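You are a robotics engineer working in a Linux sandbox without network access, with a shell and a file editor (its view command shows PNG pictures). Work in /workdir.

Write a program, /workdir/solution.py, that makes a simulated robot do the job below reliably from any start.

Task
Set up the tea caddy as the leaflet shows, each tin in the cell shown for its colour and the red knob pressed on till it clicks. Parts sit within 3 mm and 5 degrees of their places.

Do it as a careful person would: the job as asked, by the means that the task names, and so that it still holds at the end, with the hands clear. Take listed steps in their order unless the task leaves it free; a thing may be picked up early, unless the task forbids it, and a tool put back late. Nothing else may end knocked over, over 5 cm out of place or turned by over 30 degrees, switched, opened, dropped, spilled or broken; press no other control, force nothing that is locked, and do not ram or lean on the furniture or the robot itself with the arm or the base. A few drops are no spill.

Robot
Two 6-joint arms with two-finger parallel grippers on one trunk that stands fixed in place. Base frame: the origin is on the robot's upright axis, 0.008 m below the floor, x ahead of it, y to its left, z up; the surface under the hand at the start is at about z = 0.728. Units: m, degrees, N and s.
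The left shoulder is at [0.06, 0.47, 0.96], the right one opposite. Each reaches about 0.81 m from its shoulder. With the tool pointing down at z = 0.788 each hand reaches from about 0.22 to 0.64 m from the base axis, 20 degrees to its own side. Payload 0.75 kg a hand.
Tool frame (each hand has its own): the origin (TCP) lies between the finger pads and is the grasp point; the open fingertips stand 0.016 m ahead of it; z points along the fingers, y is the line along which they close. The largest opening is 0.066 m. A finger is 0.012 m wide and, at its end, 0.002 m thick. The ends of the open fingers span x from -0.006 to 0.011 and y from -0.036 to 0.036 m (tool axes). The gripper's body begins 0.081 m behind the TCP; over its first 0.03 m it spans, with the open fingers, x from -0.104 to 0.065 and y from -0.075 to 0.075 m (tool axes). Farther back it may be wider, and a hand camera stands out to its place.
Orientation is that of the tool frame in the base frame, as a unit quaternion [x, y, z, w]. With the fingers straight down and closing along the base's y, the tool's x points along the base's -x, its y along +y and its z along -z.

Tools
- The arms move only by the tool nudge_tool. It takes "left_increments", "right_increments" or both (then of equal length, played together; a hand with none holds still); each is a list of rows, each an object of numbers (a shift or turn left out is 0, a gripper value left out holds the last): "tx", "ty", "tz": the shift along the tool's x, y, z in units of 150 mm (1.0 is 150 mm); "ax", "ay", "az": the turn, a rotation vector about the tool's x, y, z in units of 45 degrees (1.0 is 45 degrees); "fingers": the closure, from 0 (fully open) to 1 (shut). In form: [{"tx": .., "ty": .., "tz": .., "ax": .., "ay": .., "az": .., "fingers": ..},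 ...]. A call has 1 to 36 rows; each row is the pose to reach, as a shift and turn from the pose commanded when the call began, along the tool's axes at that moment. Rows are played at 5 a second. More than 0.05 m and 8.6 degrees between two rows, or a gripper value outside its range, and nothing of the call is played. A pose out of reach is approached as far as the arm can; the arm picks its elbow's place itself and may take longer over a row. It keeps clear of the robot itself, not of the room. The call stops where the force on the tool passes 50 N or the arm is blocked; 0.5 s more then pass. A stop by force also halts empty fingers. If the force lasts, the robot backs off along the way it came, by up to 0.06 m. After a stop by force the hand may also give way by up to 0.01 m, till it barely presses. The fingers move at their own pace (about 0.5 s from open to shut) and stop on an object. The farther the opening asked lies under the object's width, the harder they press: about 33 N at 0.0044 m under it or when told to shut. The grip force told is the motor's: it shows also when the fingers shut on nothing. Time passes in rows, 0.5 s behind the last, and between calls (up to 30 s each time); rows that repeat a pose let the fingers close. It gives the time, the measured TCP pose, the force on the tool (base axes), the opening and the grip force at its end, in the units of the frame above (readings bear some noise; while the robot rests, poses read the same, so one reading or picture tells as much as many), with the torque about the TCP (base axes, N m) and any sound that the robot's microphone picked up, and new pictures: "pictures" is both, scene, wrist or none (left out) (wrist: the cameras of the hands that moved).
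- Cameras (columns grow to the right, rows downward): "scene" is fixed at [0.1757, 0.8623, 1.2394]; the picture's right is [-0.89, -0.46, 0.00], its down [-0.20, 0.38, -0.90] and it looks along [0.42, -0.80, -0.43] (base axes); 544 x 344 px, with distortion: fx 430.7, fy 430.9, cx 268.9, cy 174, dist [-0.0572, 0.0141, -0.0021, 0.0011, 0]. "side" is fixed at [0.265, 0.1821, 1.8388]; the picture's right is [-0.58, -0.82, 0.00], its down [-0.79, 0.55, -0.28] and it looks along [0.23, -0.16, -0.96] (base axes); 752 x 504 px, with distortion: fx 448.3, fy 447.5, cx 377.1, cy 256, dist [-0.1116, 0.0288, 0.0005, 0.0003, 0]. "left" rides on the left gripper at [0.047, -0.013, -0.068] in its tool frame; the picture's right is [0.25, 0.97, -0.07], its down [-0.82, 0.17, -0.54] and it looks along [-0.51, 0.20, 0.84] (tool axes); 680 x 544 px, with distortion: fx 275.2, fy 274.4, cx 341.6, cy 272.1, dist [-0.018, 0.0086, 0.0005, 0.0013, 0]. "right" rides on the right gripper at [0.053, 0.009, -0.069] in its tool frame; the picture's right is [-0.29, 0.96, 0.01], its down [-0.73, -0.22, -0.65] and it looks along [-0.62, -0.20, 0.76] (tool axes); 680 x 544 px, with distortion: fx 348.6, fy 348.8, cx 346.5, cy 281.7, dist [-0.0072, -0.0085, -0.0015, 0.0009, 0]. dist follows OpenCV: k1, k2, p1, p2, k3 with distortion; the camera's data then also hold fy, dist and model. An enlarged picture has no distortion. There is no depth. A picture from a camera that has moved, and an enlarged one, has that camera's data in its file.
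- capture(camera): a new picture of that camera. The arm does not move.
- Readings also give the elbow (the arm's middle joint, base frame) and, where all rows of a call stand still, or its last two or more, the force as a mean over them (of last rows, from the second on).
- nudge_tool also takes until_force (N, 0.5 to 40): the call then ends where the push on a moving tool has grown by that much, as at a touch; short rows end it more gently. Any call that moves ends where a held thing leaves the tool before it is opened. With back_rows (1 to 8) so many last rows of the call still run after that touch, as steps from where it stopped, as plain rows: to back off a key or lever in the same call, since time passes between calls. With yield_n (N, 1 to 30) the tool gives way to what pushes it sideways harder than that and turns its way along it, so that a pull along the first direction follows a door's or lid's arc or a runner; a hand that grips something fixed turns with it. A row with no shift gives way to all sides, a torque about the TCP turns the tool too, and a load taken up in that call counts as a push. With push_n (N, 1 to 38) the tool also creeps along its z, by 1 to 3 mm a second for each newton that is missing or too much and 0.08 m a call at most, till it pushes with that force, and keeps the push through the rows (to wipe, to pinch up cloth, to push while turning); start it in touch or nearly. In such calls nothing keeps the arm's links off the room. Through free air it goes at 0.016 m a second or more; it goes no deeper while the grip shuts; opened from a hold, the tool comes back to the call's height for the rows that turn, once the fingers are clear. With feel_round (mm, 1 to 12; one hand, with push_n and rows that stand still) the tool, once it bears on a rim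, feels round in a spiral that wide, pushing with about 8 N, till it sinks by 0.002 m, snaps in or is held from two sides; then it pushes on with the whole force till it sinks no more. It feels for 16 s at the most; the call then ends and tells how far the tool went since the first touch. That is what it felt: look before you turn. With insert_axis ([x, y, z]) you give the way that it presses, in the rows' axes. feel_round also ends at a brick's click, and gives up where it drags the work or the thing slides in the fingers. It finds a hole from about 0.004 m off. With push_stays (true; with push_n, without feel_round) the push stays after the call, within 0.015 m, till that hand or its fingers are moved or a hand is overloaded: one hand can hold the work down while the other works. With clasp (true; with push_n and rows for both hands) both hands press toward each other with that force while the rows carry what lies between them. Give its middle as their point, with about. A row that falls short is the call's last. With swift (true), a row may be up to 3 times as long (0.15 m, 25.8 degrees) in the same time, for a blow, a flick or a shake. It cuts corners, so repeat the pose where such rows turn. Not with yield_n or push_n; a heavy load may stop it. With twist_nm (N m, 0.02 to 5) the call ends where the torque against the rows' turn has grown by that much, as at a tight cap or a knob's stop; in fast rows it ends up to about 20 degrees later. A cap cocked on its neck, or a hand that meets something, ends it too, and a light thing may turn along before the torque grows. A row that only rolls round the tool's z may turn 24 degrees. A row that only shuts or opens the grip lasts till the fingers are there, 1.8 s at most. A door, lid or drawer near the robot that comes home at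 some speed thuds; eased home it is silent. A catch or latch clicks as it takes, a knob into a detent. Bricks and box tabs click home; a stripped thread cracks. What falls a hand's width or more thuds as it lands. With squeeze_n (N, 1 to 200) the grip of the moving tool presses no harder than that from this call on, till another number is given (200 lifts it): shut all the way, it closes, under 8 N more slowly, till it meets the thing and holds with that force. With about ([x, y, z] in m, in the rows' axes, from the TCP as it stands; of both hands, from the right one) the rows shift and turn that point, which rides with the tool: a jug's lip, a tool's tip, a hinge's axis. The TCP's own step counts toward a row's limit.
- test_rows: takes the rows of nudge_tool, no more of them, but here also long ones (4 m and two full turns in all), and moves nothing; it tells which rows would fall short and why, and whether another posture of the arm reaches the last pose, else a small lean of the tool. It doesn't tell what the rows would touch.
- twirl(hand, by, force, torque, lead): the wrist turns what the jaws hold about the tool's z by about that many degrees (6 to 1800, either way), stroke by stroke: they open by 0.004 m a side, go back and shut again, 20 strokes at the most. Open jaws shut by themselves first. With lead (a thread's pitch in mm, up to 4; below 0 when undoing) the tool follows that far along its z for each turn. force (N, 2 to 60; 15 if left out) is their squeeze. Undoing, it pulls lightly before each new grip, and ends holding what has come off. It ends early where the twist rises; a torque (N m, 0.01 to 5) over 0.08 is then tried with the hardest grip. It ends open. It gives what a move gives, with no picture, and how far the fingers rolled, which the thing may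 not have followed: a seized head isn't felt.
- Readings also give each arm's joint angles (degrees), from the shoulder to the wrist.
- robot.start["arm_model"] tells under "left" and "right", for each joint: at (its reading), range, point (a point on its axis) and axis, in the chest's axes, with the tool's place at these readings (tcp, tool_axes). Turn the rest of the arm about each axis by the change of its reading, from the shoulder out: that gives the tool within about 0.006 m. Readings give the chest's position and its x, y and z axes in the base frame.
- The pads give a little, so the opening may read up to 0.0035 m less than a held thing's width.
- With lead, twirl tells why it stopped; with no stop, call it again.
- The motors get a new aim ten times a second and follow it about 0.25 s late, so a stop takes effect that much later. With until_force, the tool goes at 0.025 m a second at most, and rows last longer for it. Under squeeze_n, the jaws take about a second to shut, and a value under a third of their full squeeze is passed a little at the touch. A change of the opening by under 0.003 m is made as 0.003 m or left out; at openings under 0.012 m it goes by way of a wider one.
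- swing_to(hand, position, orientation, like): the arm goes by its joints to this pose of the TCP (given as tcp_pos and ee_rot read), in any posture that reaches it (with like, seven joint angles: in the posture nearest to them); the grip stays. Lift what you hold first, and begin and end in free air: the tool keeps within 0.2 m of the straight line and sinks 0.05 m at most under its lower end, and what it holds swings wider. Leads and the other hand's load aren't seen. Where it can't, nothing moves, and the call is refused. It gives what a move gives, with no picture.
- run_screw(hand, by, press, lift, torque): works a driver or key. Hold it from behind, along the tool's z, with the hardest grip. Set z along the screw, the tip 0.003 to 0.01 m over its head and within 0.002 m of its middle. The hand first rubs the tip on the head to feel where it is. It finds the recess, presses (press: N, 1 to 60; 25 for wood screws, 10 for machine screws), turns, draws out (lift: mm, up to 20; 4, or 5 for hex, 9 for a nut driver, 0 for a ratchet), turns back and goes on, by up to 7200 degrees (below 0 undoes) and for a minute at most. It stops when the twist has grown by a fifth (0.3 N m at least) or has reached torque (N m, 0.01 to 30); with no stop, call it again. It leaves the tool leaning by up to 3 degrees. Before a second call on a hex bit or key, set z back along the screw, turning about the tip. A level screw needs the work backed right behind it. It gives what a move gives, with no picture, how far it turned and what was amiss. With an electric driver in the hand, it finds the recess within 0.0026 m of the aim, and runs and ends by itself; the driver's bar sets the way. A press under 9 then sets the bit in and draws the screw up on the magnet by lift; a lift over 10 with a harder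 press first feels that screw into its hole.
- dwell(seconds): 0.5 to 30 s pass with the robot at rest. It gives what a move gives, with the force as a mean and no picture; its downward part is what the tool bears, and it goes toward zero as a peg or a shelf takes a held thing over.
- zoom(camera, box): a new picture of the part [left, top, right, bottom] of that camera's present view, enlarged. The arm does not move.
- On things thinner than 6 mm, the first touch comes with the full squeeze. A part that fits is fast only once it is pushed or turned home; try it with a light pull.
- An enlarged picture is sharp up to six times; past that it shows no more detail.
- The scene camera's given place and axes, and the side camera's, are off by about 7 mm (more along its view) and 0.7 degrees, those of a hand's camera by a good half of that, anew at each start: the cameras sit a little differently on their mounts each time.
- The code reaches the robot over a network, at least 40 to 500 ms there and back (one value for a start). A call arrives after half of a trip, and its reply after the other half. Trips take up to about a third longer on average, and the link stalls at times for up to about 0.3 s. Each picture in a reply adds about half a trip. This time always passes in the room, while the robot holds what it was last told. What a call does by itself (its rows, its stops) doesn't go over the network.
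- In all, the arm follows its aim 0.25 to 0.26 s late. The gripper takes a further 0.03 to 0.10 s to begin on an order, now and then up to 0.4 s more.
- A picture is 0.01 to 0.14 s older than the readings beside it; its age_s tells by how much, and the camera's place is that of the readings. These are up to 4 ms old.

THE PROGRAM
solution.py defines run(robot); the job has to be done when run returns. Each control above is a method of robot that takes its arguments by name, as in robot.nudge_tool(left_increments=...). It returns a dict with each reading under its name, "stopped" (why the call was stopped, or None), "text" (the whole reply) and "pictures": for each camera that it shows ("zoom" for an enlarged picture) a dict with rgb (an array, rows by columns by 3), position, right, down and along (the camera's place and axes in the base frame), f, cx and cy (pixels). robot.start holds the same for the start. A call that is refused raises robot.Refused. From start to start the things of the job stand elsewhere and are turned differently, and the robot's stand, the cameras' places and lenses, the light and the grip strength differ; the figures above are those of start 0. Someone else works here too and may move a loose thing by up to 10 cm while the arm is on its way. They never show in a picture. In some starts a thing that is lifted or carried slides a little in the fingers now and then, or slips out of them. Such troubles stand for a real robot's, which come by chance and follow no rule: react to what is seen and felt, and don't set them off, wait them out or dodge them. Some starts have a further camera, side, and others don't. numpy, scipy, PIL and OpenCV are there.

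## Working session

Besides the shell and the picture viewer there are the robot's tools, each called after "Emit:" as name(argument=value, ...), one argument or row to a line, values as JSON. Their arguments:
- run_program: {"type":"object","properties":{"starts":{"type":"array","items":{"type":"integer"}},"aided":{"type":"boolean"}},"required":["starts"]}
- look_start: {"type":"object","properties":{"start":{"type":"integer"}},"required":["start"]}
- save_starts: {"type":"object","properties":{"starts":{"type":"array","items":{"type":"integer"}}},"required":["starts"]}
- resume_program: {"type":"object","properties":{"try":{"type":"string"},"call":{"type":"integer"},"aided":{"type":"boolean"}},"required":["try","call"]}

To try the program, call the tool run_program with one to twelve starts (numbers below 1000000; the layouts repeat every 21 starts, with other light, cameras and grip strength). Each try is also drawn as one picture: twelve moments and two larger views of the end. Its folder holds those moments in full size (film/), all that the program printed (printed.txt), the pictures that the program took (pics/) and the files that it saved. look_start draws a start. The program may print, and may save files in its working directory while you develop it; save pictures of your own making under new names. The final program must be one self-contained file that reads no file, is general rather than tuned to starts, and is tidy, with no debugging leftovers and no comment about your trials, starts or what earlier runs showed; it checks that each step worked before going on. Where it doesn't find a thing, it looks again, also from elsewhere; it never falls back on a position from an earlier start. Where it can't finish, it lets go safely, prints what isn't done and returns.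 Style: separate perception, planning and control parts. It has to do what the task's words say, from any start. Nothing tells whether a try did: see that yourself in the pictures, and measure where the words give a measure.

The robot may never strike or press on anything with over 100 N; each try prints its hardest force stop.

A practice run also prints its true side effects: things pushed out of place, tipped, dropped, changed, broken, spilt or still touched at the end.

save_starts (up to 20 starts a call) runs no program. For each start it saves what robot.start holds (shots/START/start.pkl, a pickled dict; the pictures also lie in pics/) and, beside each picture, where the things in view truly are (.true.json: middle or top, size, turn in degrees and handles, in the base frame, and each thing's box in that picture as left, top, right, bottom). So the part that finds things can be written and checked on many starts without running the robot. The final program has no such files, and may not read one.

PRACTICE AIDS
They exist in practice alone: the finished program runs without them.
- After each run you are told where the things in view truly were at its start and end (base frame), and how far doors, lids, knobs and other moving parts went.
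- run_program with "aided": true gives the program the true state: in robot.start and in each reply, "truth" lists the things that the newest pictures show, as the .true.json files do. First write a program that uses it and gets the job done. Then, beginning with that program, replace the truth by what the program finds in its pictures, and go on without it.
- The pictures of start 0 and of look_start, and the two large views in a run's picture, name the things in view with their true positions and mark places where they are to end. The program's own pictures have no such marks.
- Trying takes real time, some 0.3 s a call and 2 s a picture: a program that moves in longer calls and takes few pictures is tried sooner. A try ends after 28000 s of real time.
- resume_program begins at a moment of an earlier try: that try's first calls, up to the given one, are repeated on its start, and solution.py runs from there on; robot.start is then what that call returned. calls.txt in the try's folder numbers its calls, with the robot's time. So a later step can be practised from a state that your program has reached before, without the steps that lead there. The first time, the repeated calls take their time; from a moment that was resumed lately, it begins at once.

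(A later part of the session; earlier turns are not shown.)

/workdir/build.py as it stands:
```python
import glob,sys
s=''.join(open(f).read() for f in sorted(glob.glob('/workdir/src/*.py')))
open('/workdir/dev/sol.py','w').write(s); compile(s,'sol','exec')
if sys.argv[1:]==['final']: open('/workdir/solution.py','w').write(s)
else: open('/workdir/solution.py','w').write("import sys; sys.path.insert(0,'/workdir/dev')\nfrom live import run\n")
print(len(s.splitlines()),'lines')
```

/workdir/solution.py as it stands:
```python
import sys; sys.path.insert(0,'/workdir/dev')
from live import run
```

```bash
cd /workdir && cp bak/solution_054.py solution.py; for r in 369 362; do grep -B7 "PRINT.*\(left the\|DROP\|leaves\|slip\)" runs/059_start$r/log.txt | cut -c1-200 | grep -v "^--" | head -36; echo; done
```

```text
353 620s   settle 6 [-1.8 -0.1 -1.7] [-0.0 0.5 -0.0]
353 620s TAKE right purple tin
354 622s    . grip r 2 [625.7 -263.0 810.5] over [1.3 3.0 8.4] w 50.0 F [2.4 0.0 0.3]
355 624s    . move_by r 7 [626.4 -262.6 854.1] over [2.3 3.9 15.0] w 50.0 F [0.5 0.4 -3.3]
356 626s    . move_by l 4 [316.0 117.9 885.6] over [0.0 -4.1 9.5] w 58.4 F [-0.8 0.9 -1.9]
357 629s    . travel l 12 [339.6 329.8 1056.1] over [-2.1 2.4 1.0] w 58.4 F [3.1 -1.6 0.7]
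358 632s !! ['stopped in row 5 (right hand): the held thing left the tool; the commanded pose is now the measured one'] [0.3491, 0.3233, 1.055] [0.6055, -0.2789, 0.9252]
360 634s PRINT 360 Trouble: DROP play<follow<travel<hover<fetch<l
526 938s   fit trial | yellow tin 54 0.87 [0.3 -0.2 -0.1 -0.0 -0.0 -0.0] | hand  [0.2 0.1 -0.6 -0.1 0.1 0.0]
527 940s    . settle r 2 [490.7 -259.1 812.8] over [0.1 2.6 -3.1] w 66.1 F [-4.0 -2.5 0.1]
527 940s   settle 1 [0.9 0.0 -0.3] [0.0 0.0 0.1]
527 940s TAKE right yellow tin
528 941s    . grip r 2 [490.7 -259.1 812.8] over [0.1 2.6 -3.0] w 50.4 F [-1.8 -1.9 0.5]
529 944s    . move_by r 7 [490.3 -258.3 857.0] over [3.1 3.0 10.5] w 50.4 F [0.4 0.0 -3.2]
530 947s !! ['heard: thud', 'stopped in row 11 (right hand): the held thing left the tool; the commanded pose is now the measured one'] [0.2299, 0.2313, 0.9136] [0.4641, -0.2108, 1.0122]
532 949s PRINT 532 Trouble: DROP play<follow<travel<hover<fetch<l
547 980s   settle 3 [0.1 -0.1 -0.2] [0.0 -0.0 -0.1]
548 980s   fit trial | yellow tin 46 0.67 [-0.4 -0.1 0.1 0.0 -0.1 0.0] | hand  [-0.3 0.1 -0.1 0.0 0.0 0.0]
548 980s   fit trial | yellow tin 46 0.67 [-0.7 -0.1 0.2 0.1 -0.1 0.0] | hand  [-0.1 0.0 -0.0 0.0 -0.0 0.0]
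548 980s   settle 0 [-0.1 0.1 0.6] [0.0 0.1 -0.1]
548 980s TAKE right yellow tin
549 982s    . grip r 2 [523.6 -368.3 762.6] over [1.9 -2.4 -1.1] w 49.7 F [-0.3 1.2 2.7]
550 985s !! ['stopped in row 6 (right hand): the held thing left the tool; the commanded pose is now the measured one'] [0.3517, 0.3241, 1.0556] [0.5181, -0.3737, 0.7949]
552 987s PRINT 552 Trouble: DROP play<follow<move_by<withdraw<fet
586 1052s    . settle r 2 [520.6 -339.7 811.9] over [0.8 2.8 -3.1] w 65.8 F [-3.7 -0.4 0.2]
587 1053s    . settle r 2 [521.1 -339.4 812.2] over [0.6 2.7 -3.2] w 65.8 F [-4.4 -1.1 0.4]
587 1053s   settle 2 [-0.3 -0.5 -0.5] [0.0 0.2 0.4]
587 1053s TAKE right yellow tin
588 1054s    . grip r 2 [521.4 -339.3 812.2] over [0.3 2.6 -3.2] w 50.4 F [-1.8 -1.2 0.8]
589 1057s    . move_by r 7 [521.0 -338.4 857.7] over [3.2 2.4 10.3] w 50.4 F [0.5 -0.1 -2.2]
590 1060s !! ['heard: thud', 'stopped in row 10 (right hand): the held thing left the tool; the commanded pose is now the measured one'] [0.3509, 0.3246, 1.0532] [0.5082, -0.3087, 1.0123]
592 1062s PRINT 592 Trouble: DROP play<follow<travel<hover<fetch<l

228 333s    . settle l 2 [597.2 368.2 776.3] over [1.4 3.2 7.0] w 12.8 F [6.6 -1.4 -1.9]
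229 334s    . settle l 2 [596.3 368.6 776.3] over [4.6 3.2 9.5] w 12.8 F [2.8 -0.2 -1.6]
230 335s    . settle l 2 [597.2 369.8 777.3] over [4.1 2.0 8.8] w 12.8 F [3.8 -0.6 -2.4]
230 335s   settle 6 [0.0 0.9 -0.1] [-0.0 -0.1 -0.3]
230 335s TAKE left long divider
231 336s    . grip l 2 [597.6 369.9 777.3] over [3.7 1.9 8.8] w 3.8 F [4.0 -1.1 -0.3]
232 339s !! ['stopped in row 10 (left hand): the held thing left the tool; the commanded pose is now the measured one'] [0.5922, 0.3708, 0.8387] [0.3187, -0.0788, 0.9406]
234 341s PRINT 234 Trouble: DROP play<follow<move_by<withdraw<fet
406 575s    . settle r 2 [475.0 -251.7 807.4] over [-0.5 1.8 -4.1] w 65.6 F [-1.6 -0.2 0.6]
407 576s    . settle r 2 [474.8 -251.7 806.9] over [-0.7 1.9 -3.6] w 65.6 F [-3.1 -0.9 0.8]
408 577s    . settle r 2 [473.8 -253.1 806.2] over [0.1 3.0 -3.0] w 65.6 F [-2.7 -1.9 0.3]
408 577s   settle 3 [0.2 -0.9 -0.6] [0.1 0.3 -0.1]
408 577s TAKE right purple tin
409 578s    . grip r 2 [474.7 -252.5 806.5] over [-0.8 2.5 -3.3] w 46.7 F [-1.3 -1.0 1.9]
410 580s !! ['stopped in row 7 (right hand): the held thing left the tool; the commanded pose is now the measured one'] [0.3232, 0.1205, 0.8625] [0.4698, -0.2564, 0.8464]
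412 582s PRINT 412 Trouble: DROP play<follow<move_by<withdraw<fet
697 975s   fit trial | rod 113 0.80 [-0.0 -0.2 0.0 -0.0 0.1 -0.0] | hand  [0.0 0.1 -0.0 0.0 -0.0 -0.0]
698 976s    . settle r 2 [437.5 43.1 758.9] over [-0.2 2.3 9.8] w 35.8 F [4.7 6.2 -2.6]
699 977s    . settle r 2 [437.3 42.8 758.7] over [-0.6 2.2 10.2] w 35.8 F [5.4 4.6 -3.5]
699 977s   settle 2 [1.1 0.2 -0.3] [-0.1 -0.0 -0.1]
699 977s TAKE right rod
700 978s    . grip r 2 [437.0 42.7 758.8] over [-0.3 2.3 10.1] w 14.6 F [4.3 3.4 0.0]
701 981s !! ['stopped in row 7 (right hand): the held thing left the tool; the commanded pose is now the measured one'] [0.3733, 0.1114, 0.9395] [0.439, 0.0402, 0.8061]
703 982s PRINT 703 Trouble: DROP play<follow<move_by<withdraw<fet
```

```bash
cd /workdir && cat src/k_job.py
```

```text
# =============================================================================
# The job
# =============================================================================

ATTEMPTS = 10
FAULTS = (Trouble, ValueError, LookupError, cv2.error)   # a degenerate picture or fit counts as trouble too


class Job(Skills):
    def __init__(self, robot):
        super().__init__(robot)
        self.shots, self.surveyed, self.order, self.bench, self.rack_home = [], False, None, None, None

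    # ---- getting to know the scene ----

    def survey(self):
        """Look over the table with both hands; each further survey adds pictures from other places."""
        world, again = self.world, len(self.shots) // (2 * len(SURVEY))
        aside = 0.05 * bool(again) * turn(Z * 2.1 * again) @ X
        for arm in self.arms:
            self.rig.reset_aim(arm)
        for arm in sorted(self.arms, key=lambda a: -a.tool.p[2]):
            self.retire(arm)
        for arm in self.arms:
            for eye, target, roll, width in SURVEY:
                self.look_from(arm, eye + aside / 2, target + 2 * aside[:2], roll, width * MM)
                self.shots.append(self.eyes.shot(arm))
            self.retire(arm)
        shots = self.shots[-4 * len(SURVEY):]
        if world.caddy.lost and not self.surveyed:
            for arm in self.arms:
                calibrate_mount(arm.chain, [shot for shot in shots if shot.limb.chain is arm.chain])
            calibrate_arms([arm.chain for arm in self.arms], shots, world)
        for arm in self.arms:
            arm.place()
        views = [shot.view for shot in shots]
        self.order = self.order or read_leaflet(views, world)
        find_lost(Search(views, world), world, FAINTLY if again else FAIRLY)
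        if world.missing or not self.order:
            raise Trouble(f"the {world.missing[0].name if world.missing else 'leaflet'} isn't found")
        self.shots, self.surveyed = [], True

    # ---- keeping the caddy within reach ----

    def lay_rod_aside(self, body, room):
        """Lay the rod elsewhere if it leaves the body less than so much room."""
        rod = self.world.rod
        if rod.parent is None and body.distance(rod.outside(ROD.skin)).min() < room:
            lift = partial(plan_slide, self.planner, body=rod, goal=shift(45 * MM * Z) @ rod.T)
            self.pick(needed(lift([self.right]) or lift([self.left]), rod))
            self.lay_down(self.holder_of(rod), [body])

    def clear_bench(self):
        """Put the rod, the tins and the knob aside where they would be too close to the caddy."""
        ghost, parked = self.world.caddy.copy_at(self.bench), []
        self.lay_rod_aside(ghost, 6 * MM)
        for _ in range(8):
            near = [b for b in self.world.small
                    if b not in parked and ghost.distance(b.outside(b.shape.skin)).min() < 35 * MM]
            if not near:
                return
            arm = self.hand_for(near[0])
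            if arm.held:
                self.lay_down(arm, [ghost])
            move = plan_access(self.planner, arm, near[0], [arm], [ghost])
            self.park(move)
            parked.append(move.part)
        raise Trouble("there is no room for the caddy")

    def users_of(self, part):
        """The hands that have to reach a parked part."""
        return list({self.hand_for(part), self.left}) if part is self.world.knob else [self.hand_for(part)]

    def bring_caddy(self):
        """Both hands have to reach all of the caddy from above; bring it near, and back if it gets moved."""
        def on_bench():
            return (self.bench is not None
                    and np.all(np.abs(difference(self.bench, caddy.T)) < spreads((20, 20, 6), (3, 3, 9))))

        caddy = self.world.caddy
        for _ in range(4):
            if not on_bench():
                self.bench = work_place(self.planner, caddy)
            if on_bench():
                return
            self.clear_bench()
            free = [arm for arm in self.arms if not arm.held]
            plans = (plan_carry(self.planner, caddy, self.bench, room * MM) for room in (36, 25, 14) if len(free) == 2)
            plan = next(filter(None, plans), None)
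            if plan:
                self.carry(caddy, *plan)
                continue
            far = len(free) == 2 and norm(caddy.p - self.bench[:3, 3]) > 0.13
            move = plan_drawing_near(self.planner, caddy) if far else plan_slide(self.planner, free, caddy, self.bench)
            if move is None:
                return   # the work is tried where the caddy stands
            self.stand_back(self.rig.other(move.arm))
            self.slide(move)

    # ---- dividers, card and tins ----

    def align(self, arm, focus, optional=()):
        """Measure where the held part and the caddy are, with both cameras."""
        self.check_hold(arm)
        views = self.eyes.views(arm) + self.eyes.views(self.rig.other(arm), focus)
        self.track_held(arm, views, {self.world.caddy: PUSHED}, optional)

    def post_watcher(self, move, focus):
        """Aim the other hand's camera at the focus points, clear of the move and across the moving camera's view."""
        hand = self.planner.ghost(move.arm, move.poses[-1] @ move.grip, move.target.width)
        if not self.watch(self.rig.other(move.arm), focus, crowd=move.arm.bodies + hand.bodies, ignore=[move.part],
                          along=hand.tool.T[:3, 1]):
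            raise Trouble(f"no place from which to watch the {move.part.name}")

    def leave_seated(self, move, seat, spread):
        """Let go, back off and return how far the part sits from its seat, in the seat's axes."""
        arm, part, caddy = move.arm, move.part, self.world.caddy
        self.check_hold(arm)
        self.let_go(arm, move.target.width, caddy)
        part.local = seat
        self.move_by(arm, 45 * MM * Z)
        views = self.eyes.views(arm) + self.eyes.views(self.rig.other(arm), part.outside(part.shape.vertices))
        self.eyes.track(views, {caddy: PUSHED, part: spread}, least=0.3)
        return difference(seat, part.local)

    def hold_above(self, arm, goal, foot, focus):
        """Hold a plate just above its grooves. If it had stuck in them and brings the caddy along, leave both down."""
        before, caddy = arm.tool.T, self.world.caddy
        self.rig.settle(arm, goal, 2.5 * MM, foot)
        try:
            self.align(arm, focus)
        except Unseen as trouble:
            wedged = trouble.body is caddy and goal[2, 3] - before[2, 3] > 17 * MM
            if wedged and self.rig.feed(arm, before, -Z, force=2.0) < 4 * MM:
                self.rig.relax(arm)
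                self.let_go(arm, arm.width + 8 * MM, caddy)
            raise

    def insert(self, arm, seat, depth, foot, focus):
        """Guide the held plate's foot into grooves whose mouths lie `depth` above its seat."""
        plate, caddy, rig = arm.held, self.world.caddy, self.rig

        def goal(rise):
            return caddy.T @ shift(rise * Z) @ seat @ inverse(plate.local)

        self.align(arm, focus)
        for slack in np.linspace(3, 5, 4) * MM:
            self.hold_above(arm, goal(depth + 7 * MM), apply(plate.local, foot), focus)
            rig.settle(arm, goal(depth + 2.5 * MM), 1.1 * MM, apply(plate.local, foot))
            if rig.feed(arm, goal(-0.5 * MM), -Z, plate.local[:3, 3]) < slack:
                rig.relax(arm)
                self.align(arm, focus, [plate])
                if rig.feed(arm, goal(slack - MM), -Z, plate.local[:3, 3]) < slack:
                    return
        raise Trouble(f"the {plate.name} doesn't go in")

    def plan_plate(self, plate, target):
        """A move for a divider or the card; if need be, the rack is drawn near or the plate changes hands."""
        if self.holder_of(plate) and self.planner.variety > 1:
            self.pass_on(plate, target)
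        arm, rack = self.hand_for(plate), self.world.rack
        move = plan_move(self.planner, arm, plate, target, 10)
        drawing = (not move and plate.parent is rack and plate.upright
                   and plan_rack_near(self.planner, arm, plate, target))
        if drawing:
            self.rack_home = rack.T if self.rack_home is None else self.rack_home
            self.slide(drawing)
        for _ in range(4):
            move = move or plan_move(self.planner, self.hand_for(plate), plate, target)
            if move:
                return move
            self.pass_on(plate, target)
        raise Trouble(f"no grip for the {plate.name}")

    def pass_on(self, plate, target):
        """The other hand takes a fallen or badly held plate: so that it can slot it in, or else by its bottom edge."""
        if not self.holder_of(plate):
            self.pick(needed(plan_lift(self.planner, plate), plate))
        giver = self.holder_of(plate)
        exchange = partial(plan_exchange, self.planner, giver, self.rig.other(giver))
        move = exchange(grips_on(plate), target) or exchange(bottom_grips(plate))
        if move is None:
            raise Trouble(f"the hands can't pass the {plate.name}")
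        self.travel(giver, move.poses[0] @ inverse(plate.local))
        self.check_hold(giver)
        self.track_held(giver, self.eyes.views(giver), {})
        self.take_over(move.arm, move.grip, move.source)

    def free_plate(self, plate):
        """Take up a divider that lies hemmed in, after drawing it into the open or moving the caddy or the rod away."""
        for _ in range(3):
            drawing = (plan_drawing_clear(self.planner, self.hand_for(plate), plate)
                       or plan_drawing_away(self.planner, self.world.caddy, plate))
            if drawing:
                self.slide(drawing)
            else:
                self.lay_rod_aside(plate, 40 * MM)
            move = plan_lift(self.planner, plate)
            if move:
                break
        self.pick(needed(move, plate))

    def slot_in(self, plate, seat):
        """Lower a divider or the card into its grooves."""
        caddy = self.world.caddy
        foot = np.outer((-1, 0, 1), X) * plate.shape.vertices[:, 0].max() * plate.scale

        def seated():
            return plate.parent is caddy and plate.upright and any(
                np.abs(apply(plate.local, foot) - apply(T, foot)).max() < 2.8 * MM for T in spun(seat, 2))

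        if seated():
            return
        depth = RIM * MM * caddy.scale - seat[2, 3]
        hover = ((POST_TOP if plate.shape is LONG else RIM) * caddy.scale + 12) * MM
        move = self.plan_plate(plate, Station(twins(plate, caddy.T @ seat), hover * Z, thickness_of(plate) + 8 * MM))
        seat = inverse(caddy.T) @ move.poses[-1]
        focus = apply(move.poses[-1], np.vstack([foot + (depth + rise * MM) * Z for rise in (3, 25)]))
        self.fetch(move)
        self.post_watcher(move, focus)
        self.insert(move.arm, seat, depth, foot, focus)
        if apply(twist(self.leave_seated(move, seat, SEATED)), foot)[:, 2].max() > 2.5 * MM:
            raise Trouble(f"the {plate.name} isn't down")

    def return_rack(self):
        rack = self.world.rack
        if self.rack_home is not None and norm(rack.p - self.rack_home[:3, 3]) > 25 * MM:
            self.slide(needed(plan_slide(self.planner, [self.left], rack, self.rack_home), rack))

    def plan_small(self, arm, part, target):
        """A move for a tin or the knob; things are first stood elsewhere if that gives a better grip."""
        for bound in (20,) * 4 if part.parent else (4, 8, 12, 20, 20):
            move = plan_move(self.planner, arm, part, target, bound)
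            if move:
                return move
            giver = self.hand_for(part)
            self.park(giver is not arm and plan_handover(self.planner, giver, arm, part, target)
                      or plan_access(self.planner, giver, part, self.users_of(part)))
        raise Trouble(f"no grip for the {part.name}")

    def off_middle(self, tin, cell):
        return norm(tin.local[:3, 3] - cell[:3, 3]) if tin.parent is self.world.caddy and tin.upright else np.inf

    def stand_in(self, tin, cell):
        """Stand a tin in its cell, and take it up again while it stands too far from the middle."""
        for within in (1.3, 1.5, 1.7, 1.9, 2.2):
            if self.off_middle(tin, cell) > within * MM:
                self.lower_tin(tin, cell)
        if self.off_middle(tin, cell) > 2.6 * MM:
            raise Trouble(f"the {tin.name} stands off the middle of its cell")

    def lower_tin(self, tin, cell):
        arm, caddy, rig = self.hand_for(tin), self.world.caddy, self.rig
        inside = self.off_middle(tin, cell) < 15 * MM
        target = Station(spun(caddy.T @ cell), (TIN_HEIGHT * tin.scale + 20) * MM * Z, thickness_of(tin) + 8 * MM)
        move = self.plan_small(arm, tin, target)
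        seat = inverse(caddy.T) @ move.poses[-1]
        focus = apply(move.poses[-1], corners((-18, -18, 55), (18, 18, TIN_HEIGHT)) * MM * tin.scale)

        def goal(rise):
            return shift(rise * Z) @ caddy.T @ seat @ inverse(tin.local)

        (self.pick if inside else self.fetch)(move)
        self.post_watcher(move, focus)
        if not inside:
            self.align(arm, focus)
            for rise in (target.way_out[2] - 5 * MM, RIM * MM):
                rig.settle(arm, goal(rise), 2.5 * MM, tin.local[:3, 3])
        rig.settle(arm, goal(7 * MM), 2.5 * MM, tin.local[:3, 3])
        self.align(arm, focus, [tin])
        for within in np.geomspace(0.8, 2, 9) * MM:
            rig.follow({arm: arm.line(goal(2 * MM))})
            if norm(difference(shift(2 * MM * Z) @ caddy.T @ seat, tin.T)[:3] * (1, 1, 0.5)) < within:
                break
        self.leave_seated(move, seat, IN_CELL)

    def check_tins(self, limits):
        """Measure all the tins, since later work may have shifted one; each round has its limit (mm)."""
        caddy, tins = self.world.caddy, [self.world.tins[colour] for colour in self.order]
        cells = dict(zip(tins, self.world.seats(TIN)))
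        for tin in sorted(tins, key=lambda tin: not self.holder_of(tin)):
            if self.off_middle(tin, cells[tin]) > 15 * MM:
                self.stand_in(tin, cells[tin])
        for limit in limits:
            lids = np.array([tin.at(0, 0, TIN_HEIGHT + 2) for tin in tins])
            for arm in self.arms:
                self.watch(arm, lids, 0.26, 50, self.rig.other(arm).bodies)
            self.eyes.track(self.eyes.views(self.left, lids) + self.eyes.views(self.right, lids),
                            {caddy: PUSHED, **dict.fromkeys(tins, 0.5 * IN_CELL)}, tins)
            shifted = [tin for tin in tins if self.off_middle(tin, cells[tin]) > limit * MM]
            for tin in shifted:
                self.stand_in(tin, cells[tin])
            if not shifted:
                return

    # ---- the handle ----

    def lead_through(self, move, face):
        """Lead the rod through the post whose near face lies at this x of the caddy.

        The caddy slides away when the rod catches, so each stretch is checked by eye.
        """
        arm, rod, caddy, rig = move.arm, move.part, self.world.caddy, self.rig
        seat, tip = inverse(caddy.T) @ move.poses[-1], ROD_LENGTH * MM * rod.scale * Z
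        depth, shoulder = face * MM * caddy.scale - apply(seat, tip)[0], (ROD_STUB + 3) * MM * rod.scale
        focus = caddy.outside(corners((face + 3, -10, HOLE - 10), (face + 40, 10, HOLE + 10)) * MM)

        def to_go():
            return (inverse(caddy.T) @ rod.T - seat)[0, 3]

        def goal(back):
            aside = min(catches // 2, 1.5) * MM * turn(X * 2.4 * catches) @ Z * (back > depth - shoulder - 10 * MM)
            return caddy.T @ shift(back * X + aside) @ seat @ inverse(rod.local)

        self.post_watcher(move, focus)
        self.align(arm, focus)
        for catches in range(8):
            if to_go() > depth - shoulder / 2:
                rig.settle(arm, goal(depth + 7 * MM), 2.5 * MM, apply(rod.local, tip))
                self.align(arm, focus)
            rig.settle(arm, goal(min(to_go() + 5 * MM, depth + 2.5 * MM)), 1.1 * MM, apply(rod.local, tip))
            aimed = to_go()
            while to_go() < aimed + 3.5 * MM:
                if to_go() < 3 * MM:
                    return
                aimed = depth - shoulder - 5 * MM if to_go() > depth - shoulder else to_go() - 60 * MM
                aimed = aimed if aimed > 6 * MM else -0.5 * MM
                rig.feed(arm, goal(aimed), -caddy.T[:3, 0], apply(rod.local, tip))
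                rig.relax(arm)
                self.align(arm, focus, [rod])
        raise Trouble("the rod doesn't go in")

    def plan_rod(self):
        """The two hands' moves with the rod; a fallen one is first drawn clear, and a badly held one laid down."""
        world, rod = self.world, self.world.rod
        for bound in (3 if rod.middle[2] < world.table + 14 * MM else 20, 20, 20, 20):
            moves = plan_threading(self.planner, world.caddy, rod, bound + self.planner.variety)
            if moves:
                return moves
            drawing = (not self.right.held and world.rod_to_go is None
                       and plan_drawing_clear(self.planner, self.right, rod))
            if drawing:
                self.slide(drawing)
            elif self.right.held:
                self.lay_down(self.right)
        raise Trouble("no grip for the rod")

    def thread_rod(self):
        """The right hand leads the rod through its post; the left takes it over and leads it through the other."""
        world, caddy, rod, left, right = self.world, self.world.caddy, self.world.rod, self.left, self.right
        if rod.parent is caddy and world.rod_to_go is not None and world.rod_to_go < 5:
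            return
        if not left.held:
            first, second = self.plan_rod()
            if first:
                (self.fetch if world.rod_to_go is None else self.pick)(first)
                right.exit = unit(first.target.way_out), (first.poses[-1] @ first.grip)[:3, 3] + first.target.way_out
                self.lead_through(first, LENGTH + POST)
            rod.local = rod.local @ pose(turn(Z * yaw_of(inverse(rod.T) @ second.poses[-1])))
            above = Station([rod.T], -45 * MM * (rod.T @ second.grip)[:3, 2], second.target.width)
            if right.held:
                self.take_over(left, second.grip, above)
            else:
                self.reach_for(left, rod, second.grip, above, LYING_ROUND)
                self.take(left, rod, second.grip)
                left.exit = None
        move = plan_rod_home(self.planner, caddy, rod)
        seat = inverse(caddy.T) @ move.poses[-1]
        self.lead_through(move, -LENGTH)
        self.leave_seated(move, seat, THREADED)

    def touch(self, arm, part, z, facing):
        """Bring the fingertips close to the end face of the rod or the knob."""
        move, rod = plan_touch(self.planner, arm, part, z, facing), self.world.rod
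        grip = inverse(part.T) @ move.poses[0] @ move.grip
        self.hover(arm, part.T @ grip, move.source.way_out, OPENING)
        self.eyes.track(self.eyes.views(arm), {self.world.caddy: PUSHED, rod: THREADED}, [rod])
        self.rig.grip({arm: move.source.width})
        self.rig.settle(arm, shift(0.1 * move.source.way_out) @ part.T @ grip, 1.5 * MM)
        return grip

    def slip_on(self, on_stub):
        """Feel lightly for the stub with the knob's bore; on_stub gives the tool's pose at a distance from home."""
        left, knob, rod, axis = self.left, self.world.knob, self.world.rod, self.world.rod.T[:3, 2]
        for misses in range(7):
            self.check_hold(left)
            self.track_held(left, self.eyes.views(left), {self.world.caddy: PUSHED, rod: THREADED}, [rod, knob], 0.3)
            aside = shift(min(misses // 2, 2) * MM * turn(axis * 2.4 * misses) @ Z)
            self.rig.settle(left, aside @ on_stub(15 * MM), 0.9 * MM, knob.local[:3, 3])
            if self.rig.feed(left, aside @ on_stub(4 * MM), -axis, knob.local[:3, 3],
                             force=2.0, stride=4 * MM) < 3 * MM:
                return
            self.move_by(left, 14 * MM * axis)
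        raise Trouble("the knob doesn't go onto the rod")

    def squeeze_handle(self, goals):
        """Press knob and rod together ever harder, until the knob clicks."""
        rig, axis = self.rig, self.world.rod.T[:3, 2]
        joints = {arm: arm.line(goal)[-1] for arm, goal in goals.items()}
        try:
            for force in (0, 2, *range(4, 29, 3)):
                rig.ease({arm: arm.pressing_aim(-force * arm.chain.side * axis, q=q) for arm, q in joints.items()})
                if rig.clicks or rig.reply["left_force"] @ axis > 33:
                    break
        finally:
            rig.relax(*self.arms)

    def fit_knob(self):
        """The left hand presses the knob on while the right one backs the rod's head."""
        rig, left, right = self.rig, self.left, self.right
        caddy, knob, rod = self.world.caddy, self.world.knob, self.world.rod
        seat = shift((ROD_LENGTH - ROD_STUB) * MM * rod.scale * Z)

        def home():
            """The rod's pose when its head lies against the post."""
            return rod.T @ shift(difference(rod.local, rod_seat(caddy))[2] * Z)

        def on_stub(back):
            return home() @ shift(back * Z) @ seat @ inverse(knob.local)

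        if knob.parent is not rod:
            target = Station(spun(home() @ seat), 50 * MM * rod.T[:3, 2], thickness_of(knob) + 16 * MM,
                             crowd=pressing_room())
            move = self.plan_small(left, knob, target)
            seat = inverse(home()) @ move.poses[-1]
            focus = apply(move.poses[-1], corners((-14, -14, 2), (14, 14, 50)) * MM)
            self.fetch(move)
            self.post_watcher(move, focus)
            self.align(left, focus)
            rig.settle(left, on_stub(32 * MM), 2 * MM, knob.local[:3, 3])
            self.align(left, focus)
            backing = self.touch(right, rod, 0, -1)
            rig.feed(right, home() @ shift(-MM * Z) @ backing, rod.T[:3, 2], force=1.5)
            rig.clicks = 0
            self.slip_on(on_stub)
            self.squeeze_handle({left: on_stub(3 * MM), right: home() @ backing})
            self.let_go(left, target.width, rod)
            knob.local = seat
        elif not rig.clicks:
            backing, pressing = self.touch(right, rod, 0, -1), self.touch(left, knob, KNOB_HEIGHT, 1)
            self.squeeze_handle({left: home() @ knob.local @ pressing, right: home() @ backing})
        for arm in self.arms:
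            self.withdraw(arm)
        if not rig.clicks:
            self.eyes.track(self.eyes.views(left), {caddy: PUSHED, knob: THREADED})
            raise Trouble("the knob hasn't clicked")

    def clear_hands(self):
        for arm in self.arms:
            self.retire(arm)

    # ---- the order of the work, and what to do about trouble ----

    def steps(self):
        """The steps in the leaflet's order: a description, the action and the part that it needs."""
        world = self.world
        shorts = sorted(world.shorts, key=lambda plate: norm(plate.p - self.left.chain.shoulder))
        plates = zip([*shorts, world.long, world.card], [*world.seats(SHORT), *world.seats(LONG), *world.seats(CARD)])
        tins = zip([world.tins[colour] for colour in self.order], world.seats(TIN))
        return [*((f"slot in the {plate.name}", partial(self.slot_in, plate, seat), plate) for plate, seat in plates),
                ("put the rack back", self.return_rack, None),
                *((f"stand the {tin.name} in its cell", partial(self.stand_in, tin, seat), tin) for tin, seat in tins),
                ("centre the tins", partial(self.check_tins, (1.8, 2.1, 2.4)), None),
                ("thread the rod", self.thread_rod, world.rod), ("press on the knob", self.fit_knob, world.knob),
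                ("check the tins", partial(self.check_tins, (2.9,)), None),
                ("take the hands away", self.clear_hands, None)]

    def prepare(self, part):
        """Before work on a part the caddy is near, and the hands hold nothing else, nor by a grip that failed."""
        for arm in self.arms:
            failing = self.planner.variety and part.shape in (TIN, KNOB)
            if arm.held and (arm.held is not part or failing or (part is self.world.knob and arm is self.right)):
                if arm.held.shape in (TIN, KNOB):
                    self.park(plan_access(self.planner, arm, arm.held, self.users_of(arm.held)))
                else:
                    self.lay_down(arm)
        if part.shape in (SHORT, LONG) and part.parent is None and not plan_lift(self.planner, part):
            self.free_plate(part)
        if self.world.knob.parent is not self.world.rod and (part is self.world.knob or self.world.rod_to_go is None):
            self.bring_caddy()

    def recover(self, trouble, part):
        """Back out of the work and find out how things stand now."""
        if isinstance(trouble, Stopped):
            self.part_hands()
        for arm in sorted(self.arms, key=lambda arm: bool(arm.held)):
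            if arm.held:
                with contextlib.suppress(Unseen):
                    self.check_hold(arm)
            self.withdraw(arm)
        if not self.surveyed:
            return
        if self.world.missing and self.planner.variety and not any(arm.held for arm in self.arms):
            return self.survey()
        for arm in self.arms if self.planner.variety else ():
            self.stand_back(arm)
        body = next(iter(self.world.missing), trouble.body if isinstance(trouble, Unseen) else part)
        if body and not self.holder_of(body):
            self.review(body, isinstance(trouble, Unseen))

    def attempt(self, action, part=None):
        troubles = []
        while len(troubles) < ATTEMPTS:
            repeats = sum(str(trouble) == str(troubles[-1]) for trouble in troubles[:-1])
            self.planner.variety = min(repeats, 3)
            try:
                if troubles:
                    self.recover(troubles[-1], part)
                if part:
                    self.prepare(part)
                return action()
            except FAULTS as trouble:
                troubles.append(trouble)
                print(f"Trouble: {trouble}.")
        raise troubles[-1]

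    def lay_down(self, arm, avoid=()):
        """Lower what the hand holds onto a free part of the table, and let go; a rod in a post is left there."""
        width = min(arm.width + 20 * MM, OPENING)
        self.withdraw(arm)
        goal = None if self.threading(arm) else plan_laying(self.planner, arm, avoid)
        if goal is not None:
            self.hover(arm, goal, 45 * MM * Z)
            self.rig.feed(arm, goal, -Z, force=2.0)
        self.let_go(arm, width)

    def give_up(self):
        for arm in self.arms:
            with contextlib.suppress(*FAULTS):
                if arm.held:
                    self.lay_down(arm)
                self.retire(arm)

    def work(self):
        steps = [("find the parts and set up the caddy", self.survey, None)]
        try:
            self.attempt(self.survey)
            steps = self.steps()
            while steps:
                self.attempt(*steps[0][1:])
                steps.pop(0)
            print("The caddy is set up, and the knob has clicked.")
        except FAULTS as trouble:
            self.give_up()
            print(f"Stopped because {trouble}. Not done: {', '.join(name for name, _, _ in steps)}.")


def run(robot):
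    Job(robot).work()
```

```bash
cd /workdir && cat src/j_skills.py
```

```text
# =============================================================================
# Skills: looking, taking and leaving, each checked as it goes
# =============================================================================

# How far things may be off from where they are thought to be.
STANDING = spreads((3, 3, 1), (0.3, 0.3, 1))
STANDING_ROUND = spreads((3, 3, 1), (0.3, 0.3, 0))
LYING_ROUND = spreads(3, (1, 1, 0))
FLAT = spreads((3, 0.5, 3), (0.4, 1.5, 0.3))
TUMBLED = spreads(2.5, 1.5)
SLOTTED = spreads((2.5, 1.5, 1.5), (1.5, 0.5, 1))
IN_HAND = spreads((2, 0.4, 2), (1.2, 2.5, 1))
SEATED = spreads((0.8, 0.6, 2.5), (0.5, 1.5, 0.4))
IN_CELL = spreads((2, 2, 0.5), (0.2, 0.2, 0))
THREADED = spreads((0.4, 0.4, 3), (0.08, 0.08, 0))
PUSHED = spreads((2, 2, 0.2), (0.02, 0.02, 0.8))


def resting_spread(part):
    if isinstance(part.shape, Turned):
        return STANDING_ROUND if part.upright else LYING_ROUND
    if abs(part.T[2, 2]) < 0.9:
        return FLAT if abs(part.T[2, 1]) > 0.998 and part.parent is None else TUMBLED
    return STANDING if part.parent is None else SLOTTED


class Skills:
    def __init__(self, robot):
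        self.rig, self.world = Rig(robot), World()
        self.left, self.right = self.arms = self.rig.arms
        self.eyes = Eyes(robot, self.world, self.arms)
        self.planner = Planner(self.world, self.arms)

    # ---- moving about ----

    def move_by(self, arm, way):
        self.rig.follow({arm: arm.line(shift(way) @ arm.tool.T, 8 * MM)})

    def withdraw(self, arm):
        """Leave the work by the way that the hand came in."""
        if arm.exit:
            (direction, point), arm.exit = arm.exit, None
            distance = (point - arm.tool.p) @ direction
            while distance > 3 * MM and arm.chain.strain(shift(distance * direction) @ arm.tool.T) > 1.2:
                distance -= 5 * MM
            if distance > 3 * MM:
                self.move_by(arm, distance * direction)

    def back_off(self, arm, distance):
        arm.exit = -arm.tool.T[:3, 2], apply(arm.tool.T, -distance * Z)
        self.withdraw(arm)

    def part_hands(self):
        """The robot refuses to move arms that are too close to each other, except apart."""
        for arm in (arm for arm in self.arms if not arm.held):
            for way in self.planner.ways_apart(arm)[:3]:
                with contextlib.suppress(Stopped):
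                    self.move_by(arm, way)
                    return

    def travel(self, arm, goal, width=None, make_way=True):
        self.withdraw(arm)
        path, other = self.planner.route(arm, goal, width), self.rig.other(arm)
        crowded = self.planner.other_arm(arm).gap(self.planner.ghost(arm, goal, width).outer, 35 * MM) < 30 * MM
        if (path is None or crowded) and make_way and not other.held:
            self.retire(other, make_way=False)
            path = self.planner.route(arm, goal, width)
        if path is None and width and width < arm.width - 3 * MM:
            self.rig.grip({arm: width})
            path = self.planner.route(arm, goal, width)
        if path is None:
            raise Trouble(f"no free way for the {arm.name} hand")
        arm.trim = pose()
        self.rig.follow({arm: path}, None if width is None else {arm: width})

    def hover(self, arm, T, way_out, width=None):
        """Travel to where the straight way in to the tool pose T begins."""
        self.travel(arm, shift(way_out) @ T, width)
        arm.exit = unit(way_out), T[:3, 3] + way_out

    def look_from(self, arm, eye, target, roll=0, width=OPENING, make_way=True):
        """Aim the camera at a spot on the table; places are those for the left arm, mirrored for the right."""
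        mirror = np.array([1, arm.chain.side, 1])
        T = self.planner.gaze(arm.chain, mirror * eye, mirror * (*target, self.world.table), roll * arm.chain.side)
        self.travel(arm, T, width, make_way)

    def retire(self, arm, make_way=True):
        self.look_from(arm, (0.30, 0.36, 1.13), (0.42, 0.25), 0, None, make_way)

    def stand_back(self, arm):
        """Take the hand out of the way if that can be done; one that holds the rod in a post has to stay."""
        if not self.threading(arm):
            with contextlib.suppress(Trouble):
                self.retire(arm)

    # ---- keeping track of things ----

    def watch(self, arm, points, distance=0.24, elevation=35, crowd=(), ignore=(), along=None, away_from=()):
        """Put the arm's camera where it sees the points, and not near any of the places away_from."""
        poses = (T for T in self.planner.viewpoints(arm, points, distance, elevation, crowd, ignore, along)
                 if all(norm((T @ arm.chain.mount)[:3, 3] - eye) > 0.13 for eye in away_from))
        for T in itertools.islice(poses, 12):
            if self.planner.route(arm, T, OPENING) is not None:
                self.travel(arm, T, OPENING)
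                return True
        return False

    def review(self, suspect, unseen):
        """Look at all that is near a thing's last place from several sides, and search for what has gone."""
        world, views = self.world, []
        spot = np.array([*suspect.middle[:2], world.table])
        points = spot + corners((-0.05, -0.05, 0.09), (0.05, 0.05, 0.12))
        free = sorted((arm for arm in self.arms if not arm.held), key=lambda arm: norm(arm.chain.shoulder - spot))
        for reach, least, arm in zip((0.17, 0.3, 0.5), (FAIRLY, FAIRLY, FAINTLY), itertools.cycle(free)):
            self.stand_back(self.rig.other(arm))
            for _ in range(3):
                if self.watch(arm, points, 0.3, 58, self.rig.other(arm).bodies,
                              away_from=[view.camera.p for view in views]):
                    views.append(self.eyes.shot(arm).view)
            near = [b for b in world.known
                    if b.parent is None and b is not world.rest and b.distance(spot[None])[0] < reach]
            for body in self.eyes.gone(views, near, update=True):
                world.lose(body)
            if (suspect.parent or unseen and suspect in world.small) and not world.missing:
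                world.lose(suspect)
            if views and world.missing:
                find_lost(Search(views, world, spot, (reach, reach)), world, least)
            if views and not world.missing:
                return
        if world.missing:
            raise Unseen(world.missing[0])

    def threading(self, arm):
        return arm.held is self.world.rod and self.world.rod_to_go is not None

    def holder_of(self, part):
        return next((arm for arm in self.arms if part and arm.held is part), None)

    def hand_for(self, part):
        return self.holder_of(part) or min(self.arms, key=lambda arm: norm(part.middle - arm.chain.shoulder))

    def in_hand(self, arm):
        return spread_about(arm.held, arm.tool.T @ shift(PINCH), IN_HAND)

    def track_held(self, arm, views, others, optional=(), looseness=1.0):
        """Update the held part's pose in the hand, and the poses of the other bodies."""
        def track(optional):
            return self.eyes.track(views, {**others, part: looseness * self.in_hand(arm)}, optional)

        part, before = arm.held, arm.held.local
        try:
            track(set(optional) - {part})
            doubtful = part not in optional and (part.shape is ROD or self.planner.variety)
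        except Unseen as trouble:
            if trouble.body is not part:
                raise
            doubtful = True
        if doubtful:
            self.eyes.find_in_hand(arm, views, self.in_hand(arm))
            track(optional)
        swivel = norm(difference(before, part.local)[3:])
        if swivel > 10 * DEG:
            raise Trouble(f"the {part.name} has swivelled in the fingers")
        if part.shape in (TIN, KNOB) and swivel < 4.5 * DEG:   # pictures tell their tilt only roughly
            top = part.shape.vertices[:, 2].max() * part.scale * Z
            part.local = shift(apply(part.local, top) - apply(before, top)) @ before

    def check_hold(self, arm):
        """The fingers' opening tells whether the part is between them."""
        part = arm.held
        if not arm.grips(thickness_of(part, inverse(part.local))):
            arm.held = None
            self.world.lose(part)
            raise Unseen(part)

    # ---- taking and leaving parts ----

    def size_up(self, arm, part, spread):
        """Look at a part from close by, and at its neighbours; return how far it is from where it was."""
        small, rack, before = self.world.small, self.world.rack, part.middle
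        doubtful = part in small and (part.shape is KNOB or not part.upright)
        views = self.eyes.views(arm, part.outside(part.shape.vertices) if doubtful else None)
        if doubtful and self.eyes.lies_otherwise(views, part):
            raise Trouble(f"the {part.name} lies another way round")
        self.eyes.track(views, {part: spread})
        near = [b for b in small if b is not part and norm(b.p - part.p) < 0.2]
        for body in self.eyes.gone(views[:1], near + [rack] * (part.parent is rack and not self.planner.variety)):
            raise Unseen(body)
        return norm(part.middle - before)

    def reach_for(self, arm, part, grip, station, spread):
        """Bring the open fingers round the part, once it has been seen at rest."""
        def goal(share):
            return shift(share * station.way_out) @ grasp_pose(part, grip)

        self.hover(arm, goal(0), station.way_out, station.width)
        for _ in range(5):
            moved = self.size_up(arm, part, spread)
            self.rig.settle(arm, goal(1), 3 * MM)
            if moved < 6 * MM:
                break
        for share in (35 * MM / norm(station.way_out), 0) if norm(station.way_out) > 60 * MM else (0,):
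            self.rig.settle(arm, goal(share), 2 * MM)
            self.eyes.track(self.eyes.views(arm), {part: 0.4 * spread}, least=0.2)
        self.rig.settle(arm, goal(0), 1.2 * MM)

    def take(self, arm, part, grip):
        self.rig.grip({arm: 0})
        if not arm.grips(thickness_of(part, grip)):
            self.let_go(arm, min(arm.width + 8 * MM, OPENING))
            raise Unseen(part)
        off = difference(pose(), inverse(arm.tool.T) @ part.T @ grip) * (1, 0, 1, 0, 1, 0)
        part.put(arm.tool.T @ twist(off) @ inverse(grip), arm.tool)
        arm.held, arm.taken = part, part.local

    def let_go(self, arm, width, onto=None):
        if arm.held:
            arm.held.put(arm.held.T, onto)
        arm.held = None
        self.rig.grip({arm: width})
        self.rig.reset_aim(arm, arm.aim)

    def take_over(self, taker, grip, station):
        """Take the part out of the other hand, which then backs off."""
        giver = self.rig.other(taker)
        self.reach_for(taker, giver.held, grip, station, self.in_hand(giver))
        self.take(taker, giver.held, grip)
        giver.held = taker.exit = None
        self.let_go(giver, min(giver.width + 20 * MM, OPENING))
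        self.back_off(giver, 45 * MM)

    def pick(self, move):
        arm, part = move.arm, move.part
        if arm.held is not part:
            part.put(move.poses[0], part.parent)
            self.reach_for(arm, part, move.grip, move.source, resting_spread(part))
            self.take(arm, part, move.grip)

    def fetch(self, move):
        """Take the part, unless it is in the hand, and hold it where its way in begins."""
        arm = move.arm
        self.pick(move)
        self.withdraw(arm)
        self.check_hold(arm)
        self.hover(arm, move.poses[-1] @ inverse(move.part.local), move.target.way_out)
        self.check_hold(arm)

    def park(self, move):
        """Put a tin or the knob on a free spot."""
        arm, part = move.arm, move.part
        self.fetch(move)
        self.track_held(arm, self.eyes.views(arm), {}, [part])
        goal = move.poses[-1] @ inverse(part.local)
        self.rig.settle(arm, shift(14 * MM * Z) @ goal, 3 * MM)
        self.rig.feed(arm, shift(-2 * MM * Z) @ goal, -Z, force=2.0)
        self.rig.relax(arm)
        self.let_go(arm, move.target.width)
        part.put(shift((part.p - move.poses[-1][:3, 3]) * (1, 1, 0)) @ move.poses[-1])
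        self.withdraw(arm)
        self.eyes.track(self.eyes.views(arm), {part: resting_spread(part)})

    def slide(self, move):
        """Draw the rack, the caddy or the rod over the table."""
        arm, body, goal = move.arm, move.part, move.poses[-1]
        start, middle = body.T, body.middle
        self.pick(move)
        try:
            self.rig.play({arm: arm.aims_for(arm.line(goal @ inverse(body.local), 3 * MM))})
        finally:
            self.rig.relax(arm)
            self.let_go(arm, move.target.width)
            body.put(pose(turn(Z * yaw_of(body.T @ inverse(start))), (*body.middle[:2], middle[2]))
                     @ shift(-middle) @ start)
        self.withdraw(arm)
        self.eyes.track(self.eyes.views(arm), {body: 2 * resting_spread(body)})

    def carry(self, caddy, way, grips):
        """Both hands take the caddy by its posts."""
        rig, table = self.rig, self.world.table
        for arm, (grip, station, _) in grips.items():
            self.reach_for(arm, caddy, grip, station, STANDING)
        rig.grip({arm: 0 for arm in self.arms})
        holds = {arm: inverse(caddy.T) @ arm.tool.T for arm in self.arms}

        def held():
            return [arm for arm, (_, _, thickness) in grips.items() if arm.grips(thickness)]

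        try:
            for leg in (way[:1], way[:1], way[1:6], way[6:]):
                if len(held()) < 2:
                    raise Unseen(caddy)
                poses = [T for A, B in zip([caddy.T, *leg], leg) for T in steps_between(A, B, 14 * MM)]
                rig.follow({arm: [arm.chain.readings_for(T @ hold @ inverse(arm.trim)) for T in poses]
                            for arm, hold in holds.items()})
                caddy.put(leg[-1])
        finally:
            with contextlib.suppress(Trouble):
                rig.set_down({arm: table + holds[arm][2, 3] for arm in held()})
            spot = np.mean([(arm.tool.T @ inverse(hold))[:2, 3] for arm, hold in holds.items()], axis=0)
            caddy.put(pose(turn(Z * yaw_of(caddy.T)), (*spot, table)))
            for arm, (_, station, _) in grips.items():
                arm.forget_leads()
                rig.relax(arm)
                self.let_go(arm, station.width)
            for arm in self.arms:
                self.back_off(arm, 55 * MM)
        self.eyes.track(self.eyes.views(self.left) + self.eyes.views(self.right), {caddy: STANDING})
```

View /workdir/runs/059_start369/film.png

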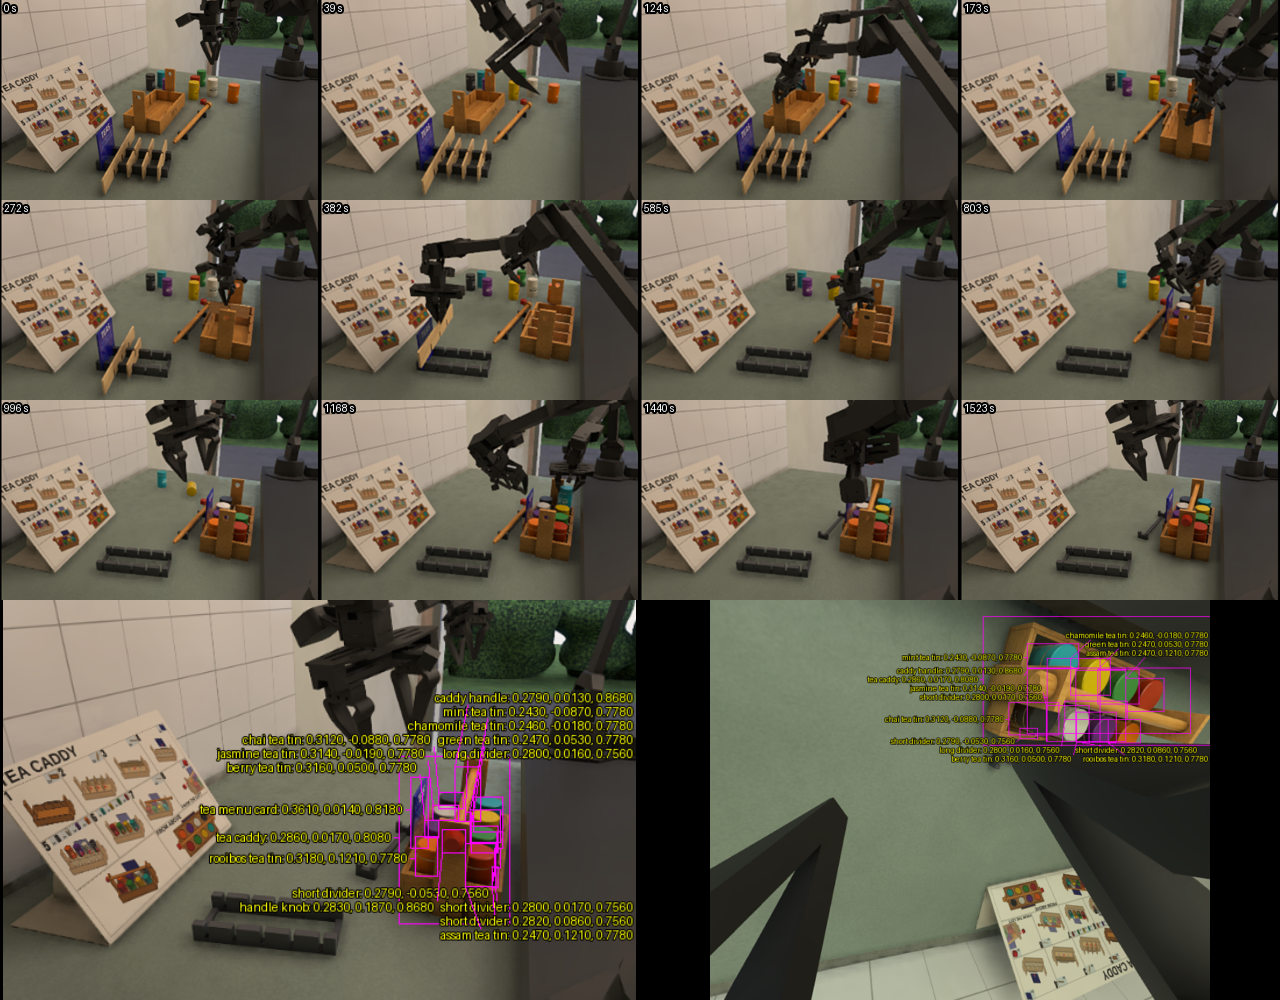

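```bash
cd /workdir && python3 build.py final && python3 -m py_compile solution.py && awk 'length>120' solution.py | wc -l && cp solution.py bak/solution_060.py && head -40 solution.py && grep -n "open(\|pickle\|truth\|import " solution.py; python3 -m pyflakes solution.py 2>&1 | head
```

```text
3167 lines
0
"""Set up the tea caddy as its leaflet shows.

The hand cameras survey the table, calibrate themselves and the joints, and read the tins' places from the leaflet.
The caddy is carried to where both hands reach it from above. Then, in the leaflet's order, the short dividers, the
long divider, the card, the back row of tins and the front row go in, the rod is threaded through the posts, and the
knob is pressed on until it clicks. Each part is looked at before it is taken, in the hand, and after it is let go;
what has been moved or dropped is searched for and taken up again.

The file runs from models (geometry, shapes, arms, table) through perception, planning and control to the skills
and the job that combine them. Poses are 4 x 4 matrices in metres, in the base frame unless said otherwise.
"""

import contextlib
import itertools
import os
from collections import Counter
from functools import cache, partial

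os.environ.setdefault("OPENBLAS_NUM_THREADS", "1")

import cv2
import numpy as np
from scipy.ndimage import gaussian_filter
from scipy.optimize import least_squares, linear_sum_assignment
from scipy.spatial import ConvexHull
from scipy.spatial.transform import Rotation

cv2.setNumThreads(1)

MM = 0.001
DEG = np.pi / 180
TABLE_GUESS = 0.725   # only where the search begins; the height is measured
X, Y, Z = np.eye(3)


class Trouble(Exception):
    """A step could not be done or could not be confirmed."""


# =============================================================================
13:import contextlib
14:import itertools
15:import os
16:from collections import Counter
17:from functools import cache, partial
21:import cv2
22:import numpy as np
23:from scipy.ndimage import gaussian_filter
24:from scipy.optimize import least_squares, linear_sum_assignment
25:from scipy.spatial import ConvexHull
26:from scipy.spatial.transform import Rotation
python3.13: No module named pyflakes
```

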